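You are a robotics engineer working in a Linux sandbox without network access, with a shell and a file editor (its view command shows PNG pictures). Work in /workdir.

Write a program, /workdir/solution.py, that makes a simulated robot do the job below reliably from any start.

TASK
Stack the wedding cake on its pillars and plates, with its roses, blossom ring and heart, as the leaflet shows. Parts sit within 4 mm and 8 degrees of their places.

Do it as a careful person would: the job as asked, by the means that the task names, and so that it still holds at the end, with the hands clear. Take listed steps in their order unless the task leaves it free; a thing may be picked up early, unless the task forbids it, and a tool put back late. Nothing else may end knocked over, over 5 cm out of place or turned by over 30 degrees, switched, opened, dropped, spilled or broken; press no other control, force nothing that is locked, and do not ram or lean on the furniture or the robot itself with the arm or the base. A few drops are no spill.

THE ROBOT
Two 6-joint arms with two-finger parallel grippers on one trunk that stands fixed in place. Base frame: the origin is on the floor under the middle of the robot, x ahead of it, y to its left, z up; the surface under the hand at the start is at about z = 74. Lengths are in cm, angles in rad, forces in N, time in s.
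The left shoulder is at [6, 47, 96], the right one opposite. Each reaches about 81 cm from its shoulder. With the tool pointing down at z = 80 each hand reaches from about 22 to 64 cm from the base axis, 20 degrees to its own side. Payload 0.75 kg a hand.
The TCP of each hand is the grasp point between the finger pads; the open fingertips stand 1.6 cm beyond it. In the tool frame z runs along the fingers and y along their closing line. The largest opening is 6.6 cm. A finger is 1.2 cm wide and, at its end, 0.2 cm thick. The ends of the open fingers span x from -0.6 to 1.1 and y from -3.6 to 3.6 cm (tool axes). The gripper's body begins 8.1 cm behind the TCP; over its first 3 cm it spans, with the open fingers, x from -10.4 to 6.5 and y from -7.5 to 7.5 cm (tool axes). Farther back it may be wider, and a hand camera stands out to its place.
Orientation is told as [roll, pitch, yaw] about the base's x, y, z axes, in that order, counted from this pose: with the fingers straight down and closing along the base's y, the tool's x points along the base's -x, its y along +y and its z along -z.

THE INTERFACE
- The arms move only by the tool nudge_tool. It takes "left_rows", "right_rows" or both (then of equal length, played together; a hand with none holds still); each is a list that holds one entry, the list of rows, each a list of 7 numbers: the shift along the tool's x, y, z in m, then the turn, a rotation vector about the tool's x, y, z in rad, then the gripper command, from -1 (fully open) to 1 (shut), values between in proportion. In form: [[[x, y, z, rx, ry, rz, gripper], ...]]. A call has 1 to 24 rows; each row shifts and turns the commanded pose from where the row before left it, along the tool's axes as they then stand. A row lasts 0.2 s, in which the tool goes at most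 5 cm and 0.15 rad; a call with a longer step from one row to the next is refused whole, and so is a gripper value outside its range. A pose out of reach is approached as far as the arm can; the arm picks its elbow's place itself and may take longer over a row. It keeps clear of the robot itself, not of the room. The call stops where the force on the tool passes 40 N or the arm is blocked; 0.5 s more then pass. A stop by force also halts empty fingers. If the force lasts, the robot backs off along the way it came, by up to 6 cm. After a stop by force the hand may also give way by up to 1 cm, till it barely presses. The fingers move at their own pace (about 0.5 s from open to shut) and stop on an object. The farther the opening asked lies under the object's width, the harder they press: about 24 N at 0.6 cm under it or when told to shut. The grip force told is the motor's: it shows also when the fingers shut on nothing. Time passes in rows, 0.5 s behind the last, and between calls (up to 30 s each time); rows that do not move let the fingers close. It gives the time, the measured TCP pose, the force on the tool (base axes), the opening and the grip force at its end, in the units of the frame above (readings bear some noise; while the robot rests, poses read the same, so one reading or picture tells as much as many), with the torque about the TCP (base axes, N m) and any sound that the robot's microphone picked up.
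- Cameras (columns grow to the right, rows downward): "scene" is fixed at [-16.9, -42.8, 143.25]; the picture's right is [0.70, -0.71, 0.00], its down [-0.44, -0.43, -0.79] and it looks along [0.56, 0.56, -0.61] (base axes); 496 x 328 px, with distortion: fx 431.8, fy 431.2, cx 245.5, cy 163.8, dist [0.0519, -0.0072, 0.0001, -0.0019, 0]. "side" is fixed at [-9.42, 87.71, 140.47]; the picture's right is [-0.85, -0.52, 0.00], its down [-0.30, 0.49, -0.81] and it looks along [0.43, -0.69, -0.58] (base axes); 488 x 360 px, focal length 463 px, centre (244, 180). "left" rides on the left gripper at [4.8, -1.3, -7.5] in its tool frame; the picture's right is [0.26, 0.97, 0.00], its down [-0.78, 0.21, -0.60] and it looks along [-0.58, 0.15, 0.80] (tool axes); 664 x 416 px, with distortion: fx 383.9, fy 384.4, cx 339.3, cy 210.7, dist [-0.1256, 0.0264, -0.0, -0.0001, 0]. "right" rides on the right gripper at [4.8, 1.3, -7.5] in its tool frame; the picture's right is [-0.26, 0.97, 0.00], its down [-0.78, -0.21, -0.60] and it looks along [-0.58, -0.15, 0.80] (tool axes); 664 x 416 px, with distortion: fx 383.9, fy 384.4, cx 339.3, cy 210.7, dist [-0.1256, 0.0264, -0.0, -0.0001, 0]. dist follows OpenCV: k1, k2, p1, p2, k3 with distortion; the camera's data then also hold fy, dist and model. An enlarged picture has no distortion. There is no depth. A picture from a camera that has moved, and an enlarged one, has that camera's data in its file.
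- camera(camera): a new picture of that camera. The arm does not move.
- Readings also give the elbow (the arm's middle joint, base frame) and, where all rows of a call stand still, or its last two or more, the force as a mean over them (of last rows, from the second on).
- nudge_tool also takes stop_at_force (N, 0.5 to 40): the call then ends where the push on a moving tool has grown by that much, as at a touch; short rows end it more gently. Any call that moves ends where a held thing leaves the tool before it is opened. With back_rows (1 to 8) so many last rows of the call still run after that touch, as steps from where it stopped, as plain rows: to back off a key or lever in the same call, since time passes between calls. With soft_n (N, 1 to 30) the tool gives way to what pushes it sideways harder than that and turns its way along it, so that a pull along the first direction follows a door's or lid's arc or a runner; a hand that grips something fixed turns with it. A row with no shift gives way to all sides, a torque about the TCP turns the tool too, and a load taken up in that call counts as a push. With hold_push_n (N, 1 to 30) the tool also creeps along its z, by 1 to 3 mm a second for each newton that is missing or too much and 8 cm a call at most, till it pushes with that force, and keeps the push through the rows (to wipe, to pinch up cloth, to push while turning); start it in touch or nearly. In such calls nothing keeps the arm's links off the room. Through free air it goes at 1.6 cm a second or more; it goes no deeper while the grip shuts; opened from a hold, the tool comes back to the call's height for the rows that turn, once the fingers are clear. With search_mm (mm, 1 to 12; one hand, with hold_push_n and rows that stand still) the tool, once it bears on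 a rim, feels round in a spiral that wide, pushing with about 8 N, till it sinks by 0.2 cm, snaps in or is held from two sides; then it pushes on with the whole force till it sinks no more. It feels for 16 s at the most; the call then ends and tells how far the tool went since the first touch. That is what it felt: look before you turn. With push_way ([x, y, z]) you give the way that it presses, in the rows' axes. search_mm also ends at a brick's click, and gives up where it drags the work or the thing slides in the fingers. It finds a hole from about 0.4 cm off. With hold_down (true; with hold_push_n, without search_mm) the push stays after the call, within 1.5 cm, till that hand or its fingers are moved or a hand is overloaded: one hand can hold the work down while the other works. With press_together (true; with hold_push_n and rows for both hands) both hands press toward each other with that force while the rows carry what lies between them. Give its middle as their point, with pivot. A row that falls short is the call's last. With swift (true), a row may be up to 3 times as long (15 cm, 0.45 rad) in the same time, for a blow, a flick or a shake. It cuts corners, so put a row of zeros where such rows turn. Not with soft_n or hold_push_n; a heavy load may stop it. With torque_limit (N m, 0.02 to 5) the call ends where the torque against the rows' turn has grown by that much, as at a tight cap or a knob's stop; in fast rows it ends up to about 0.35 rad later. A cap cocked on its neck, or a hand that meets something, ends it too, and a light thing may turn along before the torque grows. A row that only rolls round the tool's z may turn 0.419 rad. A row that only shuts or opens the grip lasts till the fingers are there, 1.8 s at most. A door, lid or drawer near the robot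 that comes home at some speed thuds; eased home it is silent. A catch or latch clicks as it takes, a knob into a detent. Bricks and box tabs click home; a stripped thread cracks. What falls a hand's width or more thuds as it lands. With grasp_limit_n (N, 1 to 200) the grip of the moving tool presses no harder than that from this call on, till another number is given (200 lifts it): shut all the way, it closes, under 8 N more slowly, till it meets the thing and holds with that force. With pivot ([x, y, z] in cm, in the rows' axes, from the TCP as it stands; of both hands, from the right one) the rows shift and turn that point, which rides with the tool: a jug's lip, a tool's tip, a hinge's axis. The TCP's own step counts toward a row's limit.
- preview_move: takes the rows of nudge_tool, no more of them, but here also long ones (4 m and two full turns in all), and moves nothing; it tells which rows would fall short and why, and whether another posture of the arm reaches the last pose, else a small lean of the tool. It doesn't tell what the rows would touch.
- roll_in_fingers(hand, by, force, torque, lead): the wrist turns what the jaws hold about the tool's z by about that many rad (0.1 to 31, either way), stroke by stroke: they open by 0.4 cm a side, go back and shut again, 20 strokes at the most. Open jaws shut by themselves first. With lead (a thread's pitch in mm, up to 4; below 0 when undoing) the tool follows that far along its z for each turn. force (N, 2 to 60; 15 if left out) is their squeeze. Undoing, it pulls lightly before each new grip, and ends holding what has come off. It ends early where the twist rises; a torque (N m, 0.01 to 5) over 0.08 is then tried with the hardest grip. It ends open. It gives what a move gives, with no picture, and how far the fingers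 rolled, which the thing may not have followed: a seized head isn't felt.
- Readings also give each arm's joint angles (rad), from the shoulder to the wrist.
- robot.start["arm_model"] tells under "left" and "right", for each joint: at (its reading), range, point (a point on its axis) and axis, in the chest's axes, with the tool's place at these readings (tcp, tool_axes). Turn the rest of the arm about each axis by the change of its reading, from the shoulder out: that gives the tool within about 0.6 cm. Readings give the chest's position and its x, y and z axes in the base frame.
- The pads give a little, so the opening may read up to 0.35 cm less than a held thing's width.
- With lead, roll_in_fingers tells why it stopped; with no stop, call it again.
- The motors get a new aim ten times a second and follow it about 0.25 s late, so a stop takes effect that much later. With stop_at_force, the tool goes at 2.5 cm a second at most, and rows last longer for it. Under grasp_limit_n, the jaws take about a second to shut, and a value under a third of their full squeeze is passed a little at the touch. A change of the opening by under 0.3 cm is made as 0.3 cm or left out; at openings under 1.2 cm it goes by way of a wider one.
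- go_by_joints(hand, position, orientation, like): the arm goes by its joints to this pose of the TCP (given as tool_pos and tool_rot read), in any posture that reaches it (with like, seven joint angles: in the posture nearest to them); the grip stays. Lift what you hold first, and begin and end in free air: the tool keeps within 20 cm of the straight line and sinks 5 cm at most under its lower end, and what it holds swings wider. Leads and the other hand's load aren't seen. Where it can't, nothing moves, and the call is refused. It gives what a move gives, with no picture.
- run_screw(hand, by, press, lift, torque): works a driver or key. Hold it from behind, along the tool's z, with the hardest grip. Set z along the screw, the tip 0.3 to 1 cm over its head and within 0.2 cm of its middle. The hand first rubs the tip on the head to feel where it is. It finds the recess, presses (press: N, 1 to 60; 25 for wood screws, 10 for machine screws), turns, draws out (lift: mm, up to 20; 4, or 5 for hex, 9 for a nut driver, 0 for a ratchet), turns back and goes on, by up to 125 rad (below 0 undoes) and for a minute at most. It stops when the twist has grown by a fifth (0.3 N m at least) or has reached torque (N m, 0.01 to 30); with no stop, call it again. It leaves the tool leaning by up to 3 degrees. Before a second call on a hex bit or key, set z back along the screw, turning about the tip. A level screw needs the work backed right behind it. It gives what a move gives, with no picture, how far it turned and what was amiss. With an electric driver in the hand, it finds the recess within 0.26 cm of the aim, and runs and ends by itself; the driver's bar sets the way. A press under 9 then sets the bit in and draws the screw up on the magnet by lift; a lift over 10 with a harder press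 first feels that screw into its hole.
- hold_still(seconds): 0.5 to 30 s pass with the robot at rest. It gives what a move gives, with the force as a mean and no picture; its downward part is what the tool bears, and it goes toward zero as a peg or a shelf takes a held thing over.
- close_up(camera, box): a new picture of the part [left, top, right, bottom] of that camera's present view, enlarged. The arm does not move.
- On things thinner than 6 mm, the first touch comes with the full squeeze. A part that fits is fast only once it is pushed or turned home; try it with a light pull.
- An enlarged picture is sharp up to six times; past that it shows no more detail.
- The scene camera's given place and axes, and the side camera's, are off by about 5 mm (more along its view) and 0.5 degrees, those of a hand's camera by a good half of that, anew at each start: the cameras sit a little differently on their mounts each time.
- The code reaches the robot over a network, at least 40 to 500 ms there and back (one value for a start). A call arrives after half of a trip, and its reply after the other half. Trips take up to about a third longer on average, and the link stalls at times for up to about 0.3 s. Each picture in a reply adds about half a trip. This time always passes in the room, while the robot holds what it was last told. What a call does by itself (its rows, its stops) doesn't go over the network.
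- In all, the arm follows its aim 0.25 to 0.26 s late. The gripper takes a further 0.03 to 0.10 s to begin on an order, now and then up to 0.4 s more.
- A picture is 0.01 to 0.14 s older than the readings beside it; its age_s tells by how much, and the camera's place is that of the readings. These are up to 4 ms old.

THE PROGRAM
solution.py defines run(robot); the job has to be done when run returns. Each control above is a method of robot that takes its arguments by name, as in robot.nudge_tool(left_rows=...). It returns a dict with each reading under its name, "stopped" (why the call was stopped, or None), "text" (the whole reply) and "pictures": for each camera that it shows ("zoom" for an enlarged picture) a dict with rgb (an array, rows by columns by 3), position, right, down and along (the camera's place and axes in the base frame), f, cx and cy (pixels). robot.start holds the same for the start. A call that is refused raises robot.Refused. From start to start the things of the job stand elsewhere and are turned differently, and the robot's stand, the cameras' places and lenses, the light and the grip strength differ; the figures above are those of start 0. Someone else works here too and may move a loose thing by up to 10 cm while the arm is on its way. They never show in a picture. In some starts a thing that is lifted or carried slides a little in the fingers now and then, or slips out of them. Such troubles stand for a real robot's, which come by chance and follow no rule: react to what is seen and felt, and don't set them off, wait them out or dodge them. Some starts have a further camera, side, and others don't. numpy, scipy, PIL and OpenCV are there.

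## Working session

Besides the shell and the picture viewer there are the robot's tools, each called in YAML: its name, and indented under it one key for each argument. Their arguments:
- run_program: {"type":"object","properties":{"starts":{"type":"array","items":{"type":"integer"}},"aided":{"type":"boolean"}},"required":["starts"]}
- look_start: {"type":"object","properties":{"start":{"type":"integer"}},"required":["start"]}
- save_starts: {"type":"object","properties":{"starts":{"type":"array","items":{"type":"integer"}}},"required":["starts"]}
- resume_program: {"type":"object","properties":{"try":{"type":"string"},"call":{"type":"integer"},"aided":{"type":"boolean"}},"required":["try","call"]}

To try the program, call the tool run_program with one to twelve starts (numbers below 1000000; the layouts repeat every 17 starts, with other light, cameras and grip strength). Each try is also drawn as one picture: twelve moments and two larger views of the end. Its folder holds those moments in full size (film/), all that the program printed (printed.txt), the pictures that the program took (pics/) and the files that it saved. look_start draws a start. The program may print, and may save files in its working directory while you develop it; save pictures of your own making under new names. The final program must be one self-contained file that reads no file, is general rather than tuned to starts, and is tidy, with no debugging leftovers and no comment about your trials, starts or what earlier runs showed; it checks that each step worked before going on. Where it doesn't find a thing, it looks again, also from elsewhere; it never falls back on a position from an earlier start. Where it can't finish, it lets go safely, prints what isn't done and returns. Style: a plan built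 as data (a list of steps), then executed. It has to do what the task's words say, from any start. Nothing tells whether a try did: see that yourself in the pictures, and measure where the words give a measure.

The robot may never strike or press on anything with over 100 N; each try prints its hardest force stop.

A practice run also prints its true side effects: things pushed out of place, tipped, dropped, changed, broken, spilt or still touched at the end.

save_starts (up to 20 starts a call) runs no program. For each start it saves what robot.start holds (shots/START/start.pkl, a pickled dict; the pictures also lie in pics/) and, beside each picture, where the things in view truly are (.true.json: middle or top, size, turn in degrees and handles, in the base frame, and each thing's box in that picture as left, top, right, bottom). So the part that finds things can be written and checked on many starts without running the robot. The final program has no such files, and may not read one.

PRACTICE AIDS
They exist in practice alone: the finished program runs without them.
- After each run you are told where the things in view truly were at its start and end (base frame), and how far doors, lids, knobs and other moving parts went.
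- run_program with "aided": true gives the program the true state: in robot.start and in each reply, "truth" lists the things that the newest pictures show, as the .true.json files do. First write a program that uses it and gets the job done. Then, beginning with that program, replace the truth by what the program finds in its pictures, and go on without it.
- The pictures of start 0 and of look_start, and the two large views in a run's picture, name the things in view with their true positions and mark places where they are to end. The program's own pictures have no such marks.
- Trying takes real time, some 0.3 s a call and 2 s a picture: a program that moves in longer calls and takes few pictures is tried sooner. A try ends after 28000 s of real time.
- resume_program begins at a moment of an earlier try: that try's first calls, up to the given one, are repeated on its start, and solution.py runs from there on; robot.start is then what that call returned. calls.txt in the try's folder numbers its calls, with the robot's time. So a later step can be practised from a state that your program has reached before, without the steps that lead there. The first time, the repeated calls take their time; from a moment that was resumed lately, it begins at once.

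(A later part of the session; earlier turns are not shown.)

```bash
cd /workdir; ls; wc -l src/*.py; cat mk.sh; cat sub.py
```

```text
G.pkl
base.py
c1.py
c2.py
c3.py
cal7.pkl
core.py
dev_exp.py
dev_inj.py
dev_job.py
dev_prev.py
dev_rec.py
dev_rose.py
dev_survey.py
dl.py
dv.py
exp7.py
f1.py
g1.py
g2.py
g3.py
g4.py
geo.py
gfit.py
held.pkl
kin.py
mk.sh
mont.py
pics
plot.py
runs
shots
solution.py
src
start0
sub.py
surv.py
survey_run.py
t1.py
t10.py
t11.py
t12.py
t13.py
t14.py
t15.py
t16.py
t17.py
t18.py
t19.py
t2.py
t20.py
t21.py
t22.py
t23.py
t24.py
t25.py
t26.py
t27.py
t28.py
t29.py
t3.py
t30.py
t31.py
t32.py
t33.py
t34.py
t35.py
t36.py
t37.py
t38.py
t39.py
t4.py
t40.py
t41.py
t42.py
t43.py
t44.py
t45.py
t46.py
t47.py
t48.py
t49.py
t5.py
t50.py
t51.py
t52.py
t53.py
t54.py
t55.py
t56.py
t57.py
t58.py
t59.py
t6.py
t60.py
t61.py
t62.py
t63.py
t64.py
t65.py
t66.py
t67.py
t68.py
t69.py
t7.py
t70.py
t71.py
t72.py
t73.py
t74.py
t75.py
t76.py
t8.py
t9.py
view
   219 src/a_frames.py
   121 src/b_solids.py
   130 src/c_shapes.py
   347 src/d_vision.py
   223 src/e_room.py
   149 src/f_arm.py
   303 src/g_find.py
   351 src/h_bench.py
   204 src/i_grasp.py
   345 src/j_job.py
    10 src/k_run.py
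  2402 total
cat src/*.py > core.py
cat core.py "$@" > solution.py
def sub(p,*pairs):
    s=open(p).read()
    for a,b in pairs:
        assert s.count(a)==1,(p,a,s.count(a));s=s.replace(a,b)
    open(p,'w').write(s)
```

```bash
cd /workdir; cat src/j_job.py
```

```text
# ---------------------------------------------------------------- the job

GRIP_FORCE = {"pink": 8, "red": 8, "ring": 10, "heart": 15, "long": 15, "short": 15, **dict.fromkeys(LARGE, 200)}
SETBACKS = 14
AIMS = (0.0, 0.0, 0.13, -0.13)  # along the watching hand's line of sight, where the cameras are least sure


def nearest_turn(seat, pose, order):
    """The seat, turned about its axis toward the pose in steps that look the same (any turn, for a round part)."""
    yaw = yaw_of(inverse(seat) @ pose)
    return seat @ standing((0, 0, 0), yaw if order == AROUND else yaw - wrapped(yaw, 2 * np.pi / order))


class Job(Bench):
    """Carries out the steps of the plan."""

    def support(self, step):
        return next(thing for thing in self.stacked() if thing.kind == step.support)

    def seat(self, step, spot, near=None):
        """A part's pose when it is in place, turned like a pose near it; a plate's lies over the pillars as they stand."""
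        support = self.support(step)
        seat = standing(carry(support.pose, [*step.spots[spot], step.height]), yaw_of(support.pose))
        tops = [carry(thing.pose, HEIGHT[thing.kind] * UP) for thing in self.things
                if thing.seat and thing.kind in ("long", "short") and thing.seat[0].support == step.support]
        if step.kind in ("large", "small") and len(tops) == 4:
            seat[:2, 3] = np.mean(tops, 0)[:2]
        if step.kind == "heart":
            seat = standing(seat[:3, 3], np.pi / 2 + wrapped(yaw_of(self.cake.pose), np.pi / 2))
        return seat if near is None else nearest_turn(seat, near, step.order)

    def measure(self, views, parts=(), slide=0.0):
        """Fits these parts and what is stacked to the views; the bottom tier is the anchor."""
        loose = [thing for thing in self.stacked()[1:] if thing.kind in PLAIN_EDGES and thing not in parts]
        for thing in loose:
            thing.expect(spread([0.07, 0.07, 0.03], [0.008, 0.008, 0.02]), self.seat(*thing.seat, thing.pose))
        fit(views, [self.cake, *loose, *parts], self.things, [*loose, *parts], slide=slide)

    def watch(self, handling, step):
        """The other hand's picture of the seat."""
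        watcher, seat = handling.arm.other, self.seat(step, handling.spot)
        return self.look(watcher, carry(seat, step.depth * UP), 3.0 + SHAPES[step.kind].radius)

    def observe(self, handling, step, earlier=()):
        """Measures the held part over its seat with both cameras. Returns the views and the part's seat."""
        arm, part = handling.arm, handling.part
        arm.other.loosen(0.0)
        views = [*earlier, self.watch(handling, step), self.look(arm)]
        usual, before = part.score, part.pose
        self.measure(views, [part.expect(spread(0.1, 0.04))], slide=0.0 if earlier else 0.3)
        if part.score < 0.75 * usual:
            fitted, part.pose, views = (part.pose, part.score), before, views[-2:]
            self.regain(views, part)
            if part.score < 0.85 * usual or part.seen < 9:
                part.pose, part.score = fitted
        return views, self.seat(step, handling.spot, arm.tool() @ part.pose)

    def regain(self, views, part):
        """Finds how a part lies in the fingers, where it may have slid or swung."""
        loosely, start = spread([0.3, 0.12, 0.3], [0.04, 0.12, 0.05]), part.pose
        self.measure(views, [part.expect(loosely)], slide=0.8)
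        swings = [frame(PAD, about(1, angle)) @ frame(-PAD) @ start for angle in (0.2, -0.2, 0.45, -0.45)]
        fit_from([part.pose, *swings], views, part, self.things, loosely, slide=0.8)
        if part.kind in LARGE:
            turn_to_fit(views, part, self.things, 7)
        self.measure(views, [part.expect(loosely)], slide=0.3)

    def vantages(self, arm, step, seat):
        """Two tool poses from which the other hand sees the held part over its seat; the better one comes last."""
        watcher, hover = arm.other, shifted(seat, (step.depth + 0.5) * UP) @ inverse(arm.held.pose)
        entry = carry(seat, (step.depth + 0.25) * UP)
        points = entry + ring_at(PEGS[step.support] @ seat[:2, :2].T if step.kind in ("large", "small") else circle(0.3, 3), 0.0)
        bodies = [(thing.shape, thing.pose) for thing in self.things if not thing.holder]
        bodies += [*arm_bodies(arm.hand, hover, arm.opening), (arm.held.shape, shifted(seat, (step.depth + HOVER) * UP))]
        screens = Room(bodies)
        room = Room(bodies + [body for shift in ([0, 0, 2.5], [0, 0, -step.depth - 0.5], -STAND_OFF * hover[:3, 2])
                              for body in arm_bodies(arm.hand, shifted(hover, shift), arm.opening + 1.6)])
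        distances = np.array([14, 18, 24]) + (3 if step.kind in LARGE else 0)
        tools = gazes(watcher, entry - (step.depth > 2) * UP, distances, (6, 15, 27, 42), aims=(0.25, 0.5))
        tools = tools[sight_lines(watcher, tools, entry[None] + (HOVER + 1.0) * UP).any((1, 2))]
        known = np.eye(3) / 80 ** 2 + 0.3 * insight(sight_lines(arm, hover[None], points))[0]
        main, learnt = best_gaze(watcher, room, screens, tools, points, known)
        if main is None:
            raise Trouble(f"the {watcher.hand} hand has nowhere to watch from")
        if step.kind == "top":
            points = points + (HOVER - 0.4) * UP
            tools = gazes(watcher, points[0], (13, 16, 20), (-33, -25), aims=(0.25, 0.5))
        else:
            sights = unit(carry(np.r_[[main], tools], watcher.calibration.mount()[None, :3, 3])[:, 0] - entry)
            tools = tools[sights[1:] @ sights[0] < 0.9]
        second, _ = best_gaze(watcher, room, screens, tools, points, known + learnt)
        return [main] if second is None else [second, main]

    def hover_pose(self, handling, step):
        """The easiest of the tool poses that hold the part, as it lies in the fingers, over its seat."""
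        arm, order = handling.arm, step.order
        seat = self.seat(step, handling.spot, arm.tool() @ arm.held.pose)
        tools = seat @ standing((0, 0, 0), np.arange(order) * 2 * np.pi / order) @ inverse(arm.held.pose)
        room = self.room(arm, alone=True, without=[arm.held])
        costs = working_costs(arm, room, tools, arm.opening + 0.9, step.depth + HOVER, np.zeros(order))
        if not np.isfinite(costs).any():
            nearly = shifted(tools, 0.35 * UP)
            costs = working_costs(arm, room, nearly, arm.opening + 0.6, step.depth + HOVER - 0.35, np.zeros(order), care=0.6)
        if not np.isfinite(costs).any():
            raise Trouble(f"the {arm.hand} arm cannot bring the part to its place")
        hovers = shifted(tools, (step.depth + HOVER) * UP)
        efforts = abs(np.nan_to_num(arm.calibration.joints(hovers)) - arm.q).max(1)
        return hovers[(costs + 0.1 * efforts + 0.6 * efforts.clip(0, 0.3)).argmin()]

    def pick(self, handling):
        """Looks at the part from close by, takes it and lifts it."""
        arm, part = handling.arm, handling.part
        back = frame([0, 0, -STAND_OFF])
        self.open_to(arm, min(handling.width + 1.6, WIDE_OPEN))
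        self.travel(arm, arm.calibration.joints(part.pose @ handling.grasp @ back))
        believed, view = part.place, self.look(arm)
        arm.slack.info = Slack().info
        fit([view], [part], self.things, [part.expect(spread([0.5, 0.5, 0.05], [0.01, 0.01, 0.06]))], slide=0.8)
        if not shows([view], part, self.things) and all(np.linalg.norm(believed - place) > 0.7 for place in self.searched):
            raise Lost(part, believed)
        if handling.gap < 1.6:
            arm.set_opening(handling.width + handling.gap)
        tool = part.pose @ handling.grasp
        spare = self.room(arm, without=[part], alone=True).clearance(arm.hand, tool[None], arm.opening)[0]
        tool = shifted(tool, np.clip(-spare, 0, 0.9 if part.kind == "heart" else 0.3) * UP)
        arm.settle(tool @ frame([0, 0, -2.0]), PAD, tool[:3, 2], tolerance=0.12)
        arm.glide(tool, step=0.4)
        arm.set_opening(0, GRIP_FORCE[part.kind])
        if abs(arm.opening - handling.width) > 0.55 or arm.opening < 0.25:
            arm.set_opening(handling.width + handling.gap)
            arm.glide(tool @ back)
            raise Lost(part, believed)
        part.origin, part.pose = part.pose, inverse(arm.tool()) @ part.pose
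        part.pose[1, 3] = inverse(handling.grasp)[1, 3]
        part.holder, arm.held = arm.hand, part
        arm.glide(shifted(arm.tool(), 3.0 * UP), step=0.5)

    def bring(self, handling, step):
        """Carries the held part over its seat and finds how it lies in the fingers. Returns the views of it."""
        arm, watcher, views, sought = handling.arm, handling.arm.other, [], False
        for _ in range(5):
            hover = self.hover_pose(handling, step)
            handling.aim = shifted(hover, -(step.depth + HOVER) * UP)
            if views and apart(arm.tool(), hover) < 3.0:
                return views
            self.travel(arm, arm.calibration.joints(hover))
            views = []
            for tool in self.vantages(arm, step, self.seat(step, handling.spot, hover @ arm.held.pose)):
                if apart(watcher.tool(), tool) > 1.5:
                    self.travel(watcher, watcher.calibration.joints(tool))
                views.append(self.watch(handling, step))
            views.append(self.look(arm))
            self.regain(views, handling.part)
            if not (sought or self.stack_shows()):
                self.find_stack(watcher)
                views, sought = [], True
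        raise Trouble(f"a part for {step.name} does not keep still in the fingers")

    def line_up(self, handling, step, views, aim):
        """Holds the part upright just over its seat, as both cameras see it. Tells whether that came about."""
        arm, part = handling.arm, handling.part
        seat = self.seat(step, handling.spot, arm.tool() @ part.pose)
        offset = aim * unit((seat[:3, 3] - views[-2].eye) * [1, 1, 0]) + (step.depth + 0.55) * UP
        for attempt in range(5):
            arm.settle(shifted(seat, offset) @ inverse(part.pose), part.place, -UP)
            views, seat = self.observe(handling, step, views[:1])
            miss = twist_between(shifted(seat, offset), arm.tool() @ part.pose)
            if np.linalg.norm(miss[:2]) < 0.1 + 0.02 * attempt and np.linalg.norm(miss[3:]) < 0.04 + 0.008 * attempt:
                return True
        return False

    def lower(self, handling, step):
        """Lowers the part straight into its seat, and lifts it again if it meets a rim. Tells whether it went in."""
        arm, part = handling.arm, handling.part
        seat = self.seat(step, handling.spot)
        for height in [step.depth - 0.8] * (step.depth > 1.5) + [0.05, -0.15]:
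            arm.glide(shifted(arm.tool(), (seat[2, 3] + height - carry(arm.tool(), part.place)[2]) * UP), step=0.25)
            _, seat = self.observe(handling, step)
            miss = twist_between(seat, arm.tool() @ part.pose)
            if miss[2] > step.depth - 0.3 or np.linalg.norm(miss[:2]) > 0.6 or np.linalg.norm(miss[3:]) > 0.17:
                arm.glide(shifted(arm.tool(), (step.depth + HOVER - miss[2]) * UP), step=0.4)
                return False
            if miss[2] < 0.3:
                break
        return True

    def let_go(self, arm):
        """Opens the fingers as far as there is room for, and draws them back."""
        part, tool = arm.held, arm.tool()
        roomy = self.room(arm).clearance(arm.hand, tool[None], arm.opening + 1.8)[0] > 0.3
        part.pose, part.holder, arm.held = tool @ part.pose, None, None
        arm.set_opening(arm.opening + (1.8 if roomy else 1.0))
        arm.glide(tool @ frame([0, 0, -STAND_OFF]), step=0.5)

    def sits(self, step, spot, part):
        miss = twist_between(part.pose, self.seat(step, spot, part.pose))
        return np.linalg.norm(miss[:3]) < 0.36 and np.linalg.norm(miss[3:]) < 0.125

    def check(self, step, spot, part, views):
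        """Marks a part as stacked if the views show it in its seat."""
        guesses = [self.seat(step, spot, part.pose), part.pose]
        self.measure(views, [part.expect(spread(0.15, 0.05))], slide=0.3)
        fit_from(guesses, views, part, self.things, spread(0.1, 0.05))
        if not (shows(views, part, self.things) and self.sits(step, spot, part)):
            raise Lost(part, part.place)
        part.seat = step, spot

    def place(self, handling, step):
        """Brings the held part into its seat and lets go. Returns both hands' views of it."""
        for aim in AIMS:
            if self.line_up(handling, step, self.bring(handling, step), aim) and self.lower(handling, step):
                self.let_go(handling.arm)
                handling.arm.other.loosen(0.0)
                return [self.watch(handling, step), self.look(handling.arm)]
        raise Trouble(f"a part of {step.name} would not go into its seat")

    def free_spots(self, step):
        return [spot for spot in range(len(step.spots)) if all(thing.seat != (step, spot) for thing in self.things)]

    def free_seats(self, step):
        return {spot: self.seat(step, spot) for spot in self.free_spots(step)}

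    def choose(self, step):
        """How the next part of a step is taken, and by which rule it is set in; one that lies on the cake goes first."""
        parts = [thing for thing in self.things if thing.kind == step.kind and not thing.seat]
        on_cake = [part for part in parts if part.middle[2] > TABLE + ICING["bottom"]]
        if not parts:
            raise Trouble(f"a part for {step.name} was not found")
        ways = [(step, self.free_seats(step)), (step, {})]
        if step.kind == "heart" and not on_cake:  # once it stands in its socket, it can be turned
            ways.insert(1, (replace(step, any_turn=True), self.free_seats(step)))
        for care, (way, seats) in itertools.product((1.0, 0.5), ways):
            handling = choose_handling(self, way, on_cake or parts, seats, care)
            if handling:
                return handling, way
        raise Trouble(f"no hand can take a part for {step.name}")

    def advance(self, step):
        """Brings one more part of this step to its place, or nearer to it. A tool pose that fails is shunned."""
        handling, way = self.choose(step)
        try:
            self.open_to(handling.arm.other, WIDE_OPEN)
            self.pick(handling)
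            if handling.spot is not None:
                return self.check(step, handling.spot, handling.part, self.place(handling, way))
        except Trouble:
            handling.arm.shunned.append(handling.aim)
            raise
        self.set_down(handling.arm)

    def set_down(self, arm):
        """Lays the held part on a free spot, or back where it was; it then has to be found again."""
        part = arm.held
        step = next(step for step in PLAN if step.kind == part.kind and self.free_spots(step))
        onward = onward_test(self, replace(step, any_turn=step.kind == "heart"), self.free_seats(step).values())
        tool = parking(self, arm, onward)
        if tool is None:
            tool = shifted(part.origin, 0.2 * UP) @ inverse(part.pose)
        self.travel(arm, arm.calibration.joints(shifted(tool, 4 * UP)))
        arm.settle(shifted(tool, 1.5 * UP), PAD, -UP, tolerance=0.2)
        arm.glide(tool, step=0.3)
        self.let_go(arm)
        raise Lost(part, part.place)

    def look_on_cake(self, step):
        """Looks for a missing part of this step in the free seats, and then beside them."""
        support, height = self.support(step), step.height if step.kind in LARGE else ICING[step.support]
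        spots = carry(support.pose, ring_at(np.vstack([MIDDLE, circle(support.shape.radius / 2, 6)]), height))
        self.beware()
        views = [view for arm in self.arms.values()
                 for view in self.scan(arm, spots + 1.5 * UP, 3, distances=(18, 24), elevations=(25, 45, 65))]
        self.unknown = []
        self.measure(views, slide=0.5)
        spins = standing((0, 0, 0), np.arange(8 if step.kind == "heart" else 1) * np.pi / 8)
        part, guesses = Thing(step.kind, frame()), []
        for spot, seat in self.free_seats(step).items():
            fit_from(seat @ spins, views, part, self.things, spread(0.1, 0.05))
            if step.kind in LARGE:
                turn_to_fit(views, part, self.things, 7)
                self.measure(views, [part.expect(spread(0.15, 0.05))], slide=0.3)
            if shows(views, part, self.things) and self.sits(step, spot, part):
                part.seat = step, spot
                return self.things.append(part)
            guesses.append(part.pose)
        fits = []
        for guess in guesses + edge_proposals(views[::3], self.things, step.kind, spots, 12):
            part = Thing(step.kind, guess).expect(spread(0.3, 0.15))
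            fit(views, [part], self.things, [part], steady=True)
            if step.kind in LARGE:
                turn_to_fit(views, part, self.things, 7)
            if shows(views, part, self.things):
                fits.append(part)
        if fits:
            self.things.append(max(fits, key=lambda part: part.score))

    def free_hands(self):
        for arm in self.arms.values():
            self.back_out(arm)
        for arm in self.arms.values():
            if arm.held:
                self.set_down(arm)
        self.rest()

    def recover(self, step, trouble):
        """Frees the hands, and looks for what is not where it was believed to be."""
        self.free_hands()
        if isinstance(trouble, Lost):
            self.things.remove(trouble.part)
            self.searched.append(trouble.place)
            if np.linalg.norm((trouble.place - self.cake.place)[:2]) < 11:
                self.look_on_cake(step)
            if self.missing():
                self.look_around(trouble.place)
        if self.missing() or not isinstance(trouble, Lost):
            self.look_everywhere()
            if step.kind in self.missing():
                self.look_on_cake(step)
            self.look_afar()

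    def execute(self, plan):
        """Does the steps in their order, each till all its parts are seen to be in place."""
        goes, trouble = 0, Trouble("not all parts were found") if self.missing() else None
        for step in plan:
            while self.free_spots(step):
                goes += 1
                if goes > len(self.stacked()) + SETBACKS:
                    raise trouble or Trouble(f"a part of {step.name} does not sit as it should")
                try:
                    if trouble:
                        self.recover(step, trouble)
                        trouble = None
                    if self.free_spots(step):
                        self.advance(step)
                except (Trouble, self.robot.Refused, ValueError) as error:
                    trouble = error

    def withdraw(self):
        """Puts down what a hand still holds, and takes the hands away."""
        for _ in range(3):
            with suppress(Trouble):
                return self.free_hands()
        with suppress(Trouble):
            self.rest()
```

```bash
cd /workdir; cat src/g_find.py; cat src/k_run.py
```

```text
# ---------------------------------------------------------------- finding things

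CAKE_MARKS = np.vstack([[0, 0, 7.5], ring_at(CUPS, 7.1), ring_at(PEGS["bottom"], 7.0)])


def thinned(items, count):
    """At most so many of the items, picked evenly but in no regular pattern."""
    return items[np.argsort(np.arange(len(items)) * 0.618034 % 1)[:count]]


def blobs(mask):
    _, _, stats, centres = cv2.connectedComponentsWithStats(
        cv2.morphologyEx(np.uint8(mask), cv2.MORPH_CLOSE, np.ones((3, 3))))
    return centres[(stats[:, 4] > 20) & (stats[:, 4] < 1500) & (stats[:, 2:4].max(1) < 60)]


def spot_cake(view):
    """Finds the bottom tier by its green sockets and gold pegs: its pose, the marks seen and their pixels."""
    hue, tint = hue_and_tint(view.image)
    lit = view.image[..., 1] > 45
    sockets = blobs(lit & (abs(hue + 125) < 27) & (tint > 0.22))
    pixels = np.vstack([sockets, blobs(lit & (abs(hue + 62) < 25) & (tint > 0.4))])
    rays = view.rays(pixels)
    spots = (view.eye + rays * (TABLE + 7.2 - view.eye[2]) / rays[:, 2:].clip(None, -0.1))[:, :2]
    unlike = (np.arange(9)[:, None] < 5) != (np.arange(len(spots)) < len(sockets))
    best, most = None, 4.6
    for centre in spots[:len(sockets)]:
        for arm in spots[:len(sockets)] - centre:
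            size, angle = np.linalg.norm(arm) / CUPS[0, 0], np.arctan2(arm[1], arm[0])
            if 0.75 < size < 1.3:
                pose = standing([*centre, TABLE], wrapped(angle, np.pi / 2))
                misses = np.linalg.norm(carry(pose, size * CAKE_MARKS)[:, None, :2] - spots, axis=-1) + 9 * unlike
                merit, seen = np.exp(-(misses.min(1) / 1.2) ** 2).sum(), misses.min(1) < 1.5
                if merit > most:
                    best, most = (pose, CAKE_MARKS[seen], pixels[misses.argmin(1)[seen]]), merit
    return best


def calibrate_on_marks(sightings, cake):
    """Roughly fits an arm's calibration and the cake's place to the marks seen in some views."""
    first = sightings[0][0]
    calibration, start = first.postures[first.hand].calibration, cake.pose
    scale = np.r_[Calibration.SPREAD, (0.1, 0.1, 0.01) if cake.seen else (2, 2, 0.1)]

    def misses(x):
        calibration.values = x[:16] * scale[:16]
        cake.pose = standing(start[:3, 3] + [*(x * scale)[16:18], 0], yaw_of(start) + x[18] * scale[18])
        rows = [x]
        for view, points, pixels in sightings:
            view.refresh()
            miss = (view.project(carry(cake.pose, points))[0] - pixels).ravel() / 2.5
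            rows.append(miss / (1 + miss ** 2 / 9) ** 0.25)
        return np.concatenate(rows)

    misses(least_squares(misses, np.r_[calibration.values / scale[:16], 0, 0, 0], ftol=1e-3).x)


def paint_layers(view, shrink):
    """For each paint but the dark one, how well each pixel of the shrunk picture suits it."""
    image = np.float32(cv2.resize(view.image, tuple(view.size // shrink), interpolation=cv2.INTER_AREA))
    (hue, tint), brightness = hue_and_tint(image), image.mean(-1)
    light = brightness / np.percentile(brightness, 90)

    def near(middle, width):
        return ramp(abs(hue - middle), width + 8, width)

    rosy = near(18, 17) * ramp(tint, 0.35, 0.55) * ramp(image[..., 0], 15, 25)
    return np.array([ramp(tint, 0.5 - 0.13 * near(-40, 20), 0.22) * ramp(light, 0.3, 0.45),
                     near(-116, 24) * ramp(tint, 0.15, 0.3) * ramp(light, 0.1, 0.2),
                     near(-62, 11) * ramp(tint, 0.45, 0.7) * ramp(light, 0.13, 0.22),
                     rosy * ramp(image[..., 1], 12, 26), rosy * ramp(image[..., 1], 38, 22),
                     near(83, 9) * ramp(tint, 0.35, 0.55)])


class Volume:
    """How well each cell of a box suits each paint in all the views that show it."""

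    def __init__(self, views, low, high, cell, known):
        self.low, self.cell = np.array(low, float), cell
        nx, ny, nz = self.size = np.ceil((np.array(high) - low) / cell).astype(int) + 1
        sources = []
        for view in views:
            mask, paints = view.open_pixels(3), paint_layers(view, 3)
            for thing in known:
                for solid in thing.shape.solids:
                    view.blot(paints[PAINTS.index("gold")] if solid.paint == "gold" else mask, thing.pose, solid, 3)
            lens = np.diag([*(view.size // 3 / view.size), 1]) @ np.array(
                [[view.focal, 0, view.centre[0] - 1], [0, view.focal, view.centre[1] - 1], [0, 0, 1]])
            layers = np.float32(np.dstack([*(np.log(0.12 + 0.88 * paints) * mask), mask]))
            sources.append((layers, lens @ view.camera[:3, :3].T, self.low - view.eye))
        self.cells = np.zeros((nz, nx, ny, 6), np.uint8)
        for level in range(nz):
            total = np.tile(np.float32([-1.0] * 6 + [0.5]), (nx, ny, 1))
            for layers, lens, corner in sources:
                mapping = lens @ np.c_[[0, cell, 0], [cell, 0, 0], corner + level * cell * UP]
                total += cv2.warpPerspective(layers, mapping, (ny, nx), flags=cv2.INTER_LINEAR | cv2.WARP_INVERSE_MAP)
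            self.cells[level] = 255 * np.exp(total[..., :6] / total[..., 6:])

    def at(self, points, paints):
        x, y, z = (((points[..., k] - self.low[k]) / self.cell + 0.5).astype(int).clip(0, self.size[k] - 1)
                   for k in range(3))
        return self.cells[z, x, y, paints] / np.float32(255)


def turns(tilts, count, span=2 * np.pi, first=0.0, spin=0.0):
    return [about(2, first + span * k / count) @ about(1, np.radians(tilt)) @ about(2, spin)
            for tilt in tilts for k in range(count)]


UPRIGHT, ASKEW = [np.eye(3)], turns([0], 13, 0.65, -0.3)
PILLAR_RESTS = [UPRIGHT, turns([90], 18, np.pi), turns([78, 66], 24), turns([52, 35], 16)]
ROSE_RESTS = [UPRIGHT, turns([56], 16), turns([110], 12), turns([180], 1)]
RESTS = {"long": PILLAR_RESTS, "short": PILLAR_RESTS, "pink": ROSE_RESTS, "red": ROSE_RESTS,
         "ring": [UPRIGHT, turns([25, 45], 10)], "heart": [turns([0], 16, np.pi), turns([95], 24, spin=np.pi / 2)],
         "middle": [UPRIGHT], "top": [UPRIGHT], "large": [UPRIGHT], "small": [UPRIGHT],
         "bottom": [UPRIGHT],
         "left tray": [ASKEW], "right tray": [ASKEW], "leaflet": [ASKEW]}
LARGE, SMALL = ("middle", "top", "large", "small"), ("ring", "red", "pink", "heart", "long", "short")
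TRAYS, PLAIN_EDGES = ("left tray", "right tray"), ("bottom", *LARGE, "long", "short")
PARTS = (*LARGE, "ring", "heart", *["red"] * 2, *["pink", "long", "short"] * 4)
USUAL = {  # the edge score and the colour merit of a true find, and how far the edges are trusted
    "middle": (0.68, 0.45, 0.8), "top": (0.58, 0.5, 0.8), "large": (0.58, 0.4, 0.8), "small": (0.6, 0.4, 0.8),
    "ring": (0.6, 0.4, 0.7), "red": (0.25, 0.36, 0.4), "pink": (0.22, 0.38, 0.4), "heart": (0.5, 0.16, 0.95),
    "long": (0.6, 0.4, 0.85), "short": (0.62, 0.4, 0.85)}
PLAIN_COLOUR = {"ring": lathe([(1.45, 1.25), (1.45, 1.45)], "green"), "heart": heart("gold"),
                **{kind: Shape([SHAPES[kind].solids[0],
                                lathe([(radius, ICING[kind] - 0.3), (radius, ICING[kind] - 0.1)], "white", step=0.6)])
                   for kind, radius in (("middle", 5.7), ("top", 3.7))}}


def template(kind, turn, top):
    """Points just inside and just outside the sides of a shape that is turned so, their paints and weights.

    They are counted from the shape's lowest point, which is given too.
    """
    shape = SHAPES[kind]
    edges, corners = PLAIN_COLOUR.get(kind, shape).edges, shape.corners @ turn.T
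    foot = corners[corners[:, 2] < corners[:, 2].min() + 0.05].mean(0)
    points, outward = edges[:, :3] @ turn.T - foot, unit(edges[:, 6:9] + edges[:, 9:12]) @ turn.T * [1, 1, 0]
    keep = np.flatnonzero((np.linalg.norm(outward, axis=1) > 0.6) & (points[:, 2] < top))
    keep = keep[np.unique(np.c_[np.round(points[keep] / (0.3 + 0.1 * shape.radius)), edges[keep, 13]],
                          axis=0, return_index=True)[1]]
    points, outward, paints = points[keep], unit(outward[keep]), edges[keep, 13].astype(int)
    weights = np.bincount(paints)[paints] ** -0.4
    depth = np.where(np.bincount(paints)[paints] > len(paints) / 3, 0.45, 0.25)[:, None]
    return points - depth * outward, points + 0.6 * outward, paints, weights / weights.sum(), foot


def proposals(volume, kind, floor, count):
    """The likeliest resting poses of this kind of thing, each with its merit."""
    shape, found = SHAPES[kind], []
    stride = 1 if shape.radius < 9 else 2
    x, y = np.meshgrid(*(volume.low[k] + volume.cell * np.arange(0, volume.size[k], stride) for k in (0, 1)))
    ground = np.c_[x.ravel(), y.ravel(), floor(np.c_[x.ravel(), y.ravel()])]
    ground = ground[ground[:, 2] < TABLE + ICING["bottom"]]
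    for family in RESTS[kind]:
        merits, poses = [], []
        for turn in family:
            inner, outer, paints, weights, foot = template(kind, turn, volume.size[2] * volume.cell)
            main = np.flatnonzero(paints == np.bincount(paints).argmax())
            feet = ground
            for probe in np.array_split(main[np.linspace(0, len(main) - 1, 7).astype(int)], [2]) if stride == 1 else ():
                feet = feet[volume.at(feet[:, None] + inner[probe], paints[probe]).mean(1) > 0.22]
            merits.append((volume.at(feet[:, None] + inner, paints) - 0.8 * volume.at(feet[:, None] + outer, paints))
                          @ weights)
            best = np.argsort(-merits[-1])[:60 * count]
            merits[-1] = merits[-1][best]
            poses.append(frame(feet[best] - foot, turn))
        merits, poses = np.concatenate(merits), np.concatenate(poses)
        middles = carry(poses, shape.centre)
        for _ in range(count):
            if len(merits) and merits.max() > 0.06:
                best = merits.argmax()
                found.append((merits[best], poses[best]))
                merits[np.linalg.norm(middles - middles[best], axis=1) < 0.5 * shape.radius] = 0
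    return found


def floor_under(things):
    """A function that gives the height of the table, or of the tray or cake on it, at level places."""
    def floor(places):
        heights = np.full(len(places), TABLE)
        for thing in things:
            local = carry(inverse(thing.pose), np.c_[places, np.zeros(len(places))])[:, :2]
            if "tray" in thing.kind:
                heights[(abs(local) < TRAY_HALF).all(1)] = TRAY_TOP
            elif thing.kind == "bottom":
                for radius, top in ((11.2, 1.0), (8.8, ICING["bottom"])):
                    heights[np.linalg.norm(local, axis=1) < radius] = TABLE + top
        return heights

    return floor


def table_edge(views, things):
    """How near to the robot the views show the table's wood to reach, in front of the trays."""
    start = min(thing.place[0] for thing in things if thing.kind in TRAYS) - TRAY_HALF[0]
    x, y = np.meshgrid(start - np.arange(1, 11), things[0].place[1] + np.arange(-30, 31, 2))
    points, wood, seen = ring_at(np.c_[x.ravel(), y.ravel()], TABLE), 0, 0
    for view in views:
        pixels, depth = view.project(points)
        shown = view.inside(pixels, depth) & ~view.hidden(points, [*things, Thing("stand", frame())])
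        hue, tint = hue_and_tint(sample(view.image, pixels))
        wood += (shown & (abs(hue + 40) < 22) & (tint > 0.2)).reshape(x.shape).sum(0)
        seen += shown.reshape(x.shape).sum(0)
    return start - np.r_[wood > 0.85 * seen + 3, False].argmin()


def views_of(thing, views, scene, count):
    """The views that show most of a thing."""
    shown = np.array([(line.weights * line.scale).sum() for line in (view.outline(thing, scene) for view in views)])
    return [views[k] for k in np.argsort(-shown)[:count] if shown[k] > 0]


def resting(thing, floor):
    """Sets what is expected of a thing that rests about where it was seen: level on the floor, if it nearly is."""
    x, y, z = thing.place
    height = floor(thing.place[None, :2])[0]
    if lean_of(thing.pose) < 0.06 and abs(z - height) < 0.35:
        return thing.expect(spread([0.6, 0.6, 0.04], [0.01, 0.01, 0.3]), standing([x, y, height], yaw_of(thing.pose)))
    return thing.expect(spread([0.6, 0.6, 0.4], 0.2))


def overlap(one, two):
    """How deep two things reach into each other."""
    between = np.linalg.norm(one.middle - two.middle)
    if between > one.shape.radius + two.shape.radius:
        return 0.0
    depths = [-a.shape.distance(carry(inverse(a.pose) @ b.pose, np.vstack([b.shape.skin, b.shape.centres])), 0.1).min()
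              for a, b in ((one, two), (two, one))]
    return max(2.2 - between, *depths)


def turn_to_fit(views, thing, scene, count):
    """Tries a thing with a square pattern at so many turns about its axis, and keeps the one that fits best."""
    guesses = thing.pose @ standing((0, 0, 0), wrapped(np.arange(count) * np.pi / 2 / count, np.pi / 2))
    fit_from(guesses, views, thing, scene, spread(0.3, 0.1), reach=(0.4, 0.2, 0.12))


def candidates(volume, views, known, kind, count):
    """Things of this kind where the colours suggest them, fitted to the pictures' edges."""
    found = []
    for merit, pose in proposals(volume, kind, floor_under(known), count):
        level = lean_of(pose) < 0.01 and kind not in LARGE
        thing = Thing(kind, pose).expect(spread([0.6, 0.6, 0.15], [0.02, 0.02, 0.3]) if level else spread(0.5, 0.15))
        if any(overlap(thing, other) > 0.9 for other in known):
            continue
        some = views_of(thing, views, known, 8)
        if len(some) > 1:
            fit(some, [thing], known, [thing], reach=(0.5, 0.3, 0.2, 0.12) if kind in SMALL else (0.9, 0.5, 0.3), steady=True)
            if kind not in SMALL and thing.score > 0.15:
                turn_to_fit(some, thing, known, 1 if kind == "top" else 7)
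            thing.merit = merit * min(len(some) / 5, 1)
            found.append(thing)
    return [thing for thing in found if all(overlap(thing, other) < 0.6 for other in known if other.kind in LARGE)]


def edge_proposals(views, scene, kind, spots, count):
    """The resting poses around these spots in which a part's outline best meets the edges in one of the views."""
    shape, found = SHAPES[kind], []
    for view, spot, turn in itertools.product(views, spots, thinned(np.vstack(RESTS[kind][:3]), 44)):
        thing = Thing(kind, frame(spot - [*turn[:2] @ shape.centre, (shape.corners @ turn[2]).min()], turn))
        line = view.outline(thing, scene)
        if len(line.weights) > 8:
            ray, middle = view.rays(view.project(thing.middle)[0] + view.slide(line, 3.0)), thing.middle - view.eye
            thing.pose = shifted(thing.pose, ray * middle[2] / ray[2] - middle)
            fit([view], [thing], scene, [thing.expect(spread([0.3, 0.3, 0.05], 0.1))], reach=(0.25, 0.12), steady=True)
            found.append(thing)
    found.sort(key=lambda thing: -thing.score * np.sqrt(thing.seen))
    free = (thing.pose for thing in found if all(overlap(thing, other) < 0.9 for other in scene))
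    return list(itertools.islice(free, count))


def likeness(thing):
    """About 1 for a thing whose edges and colours are there, and less for one that only seems so."""
    score, merit, trust = USUAL[thing.kind]
    return (thing.score / score) ** trust * min(thing.merit / merit, 1.2) ** (1.1 - trust)


def shows(views, part, scene):
    """Whether a part that has just been fitted to these views is really there."""
    score, merit, trust = USUAL[part.kind]
    return part.score > (0.3 + 0.4 * trust) * score and colour_share(views, part, scene) > min(merit, 0.38)


def find_parts(views, known, wanted, box, least):
    """Finds what it can of the wanted kinds of parts in a box, the large ones first; and the near misses."""
    found, doubtful, wanted = [], [], list(wanted)
    for kinds, extra, needed in ((LARGE, 2, 0.8), (LARGE, 4, least), (SMALL, 2, 0.85), (SMALL, 5, least)):
        kinds, scene = [kind for kind in kinds if kind in wanted], known + found
        if kinds:
            volume = Volume(views, *box, 0.3, [thing for thing in scene if "tray" not in thing.kind])
            pool = [t for kind in kinds for t in candidates(volume, views, scene, kind, wanted.count(kind) + extra)]
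            for thing in sorted(pool, key=likeness, reverse=True):
                if thing.kind in wanted and all(overlap(thing, other) < 0.6 for other in found):
                    if likeness(thing) > needed:
                        found.append(thing)
                        wanted.remove(thing.kind)
                    elif likeness(thing) > 0.35 and all(overlap(thing, other) < 0.3 for other in doubtful):
                        doubtful.append(thing)
    return found, [thing for thing in doubtful if thing.kind in wanted][:len(wanted) + 1]


def run(robot):
    job = Job(robot)
    try:
        job.survey()
        job.execute(PLAN)
    except (Trouble, robot.Refused, ValueError) as trouble:
        print(f"Stopped, as {trouble}. Not done:", ", ".join(step.name for step in PLAN if job.free_spots(step)))
    job.withdraw()
```

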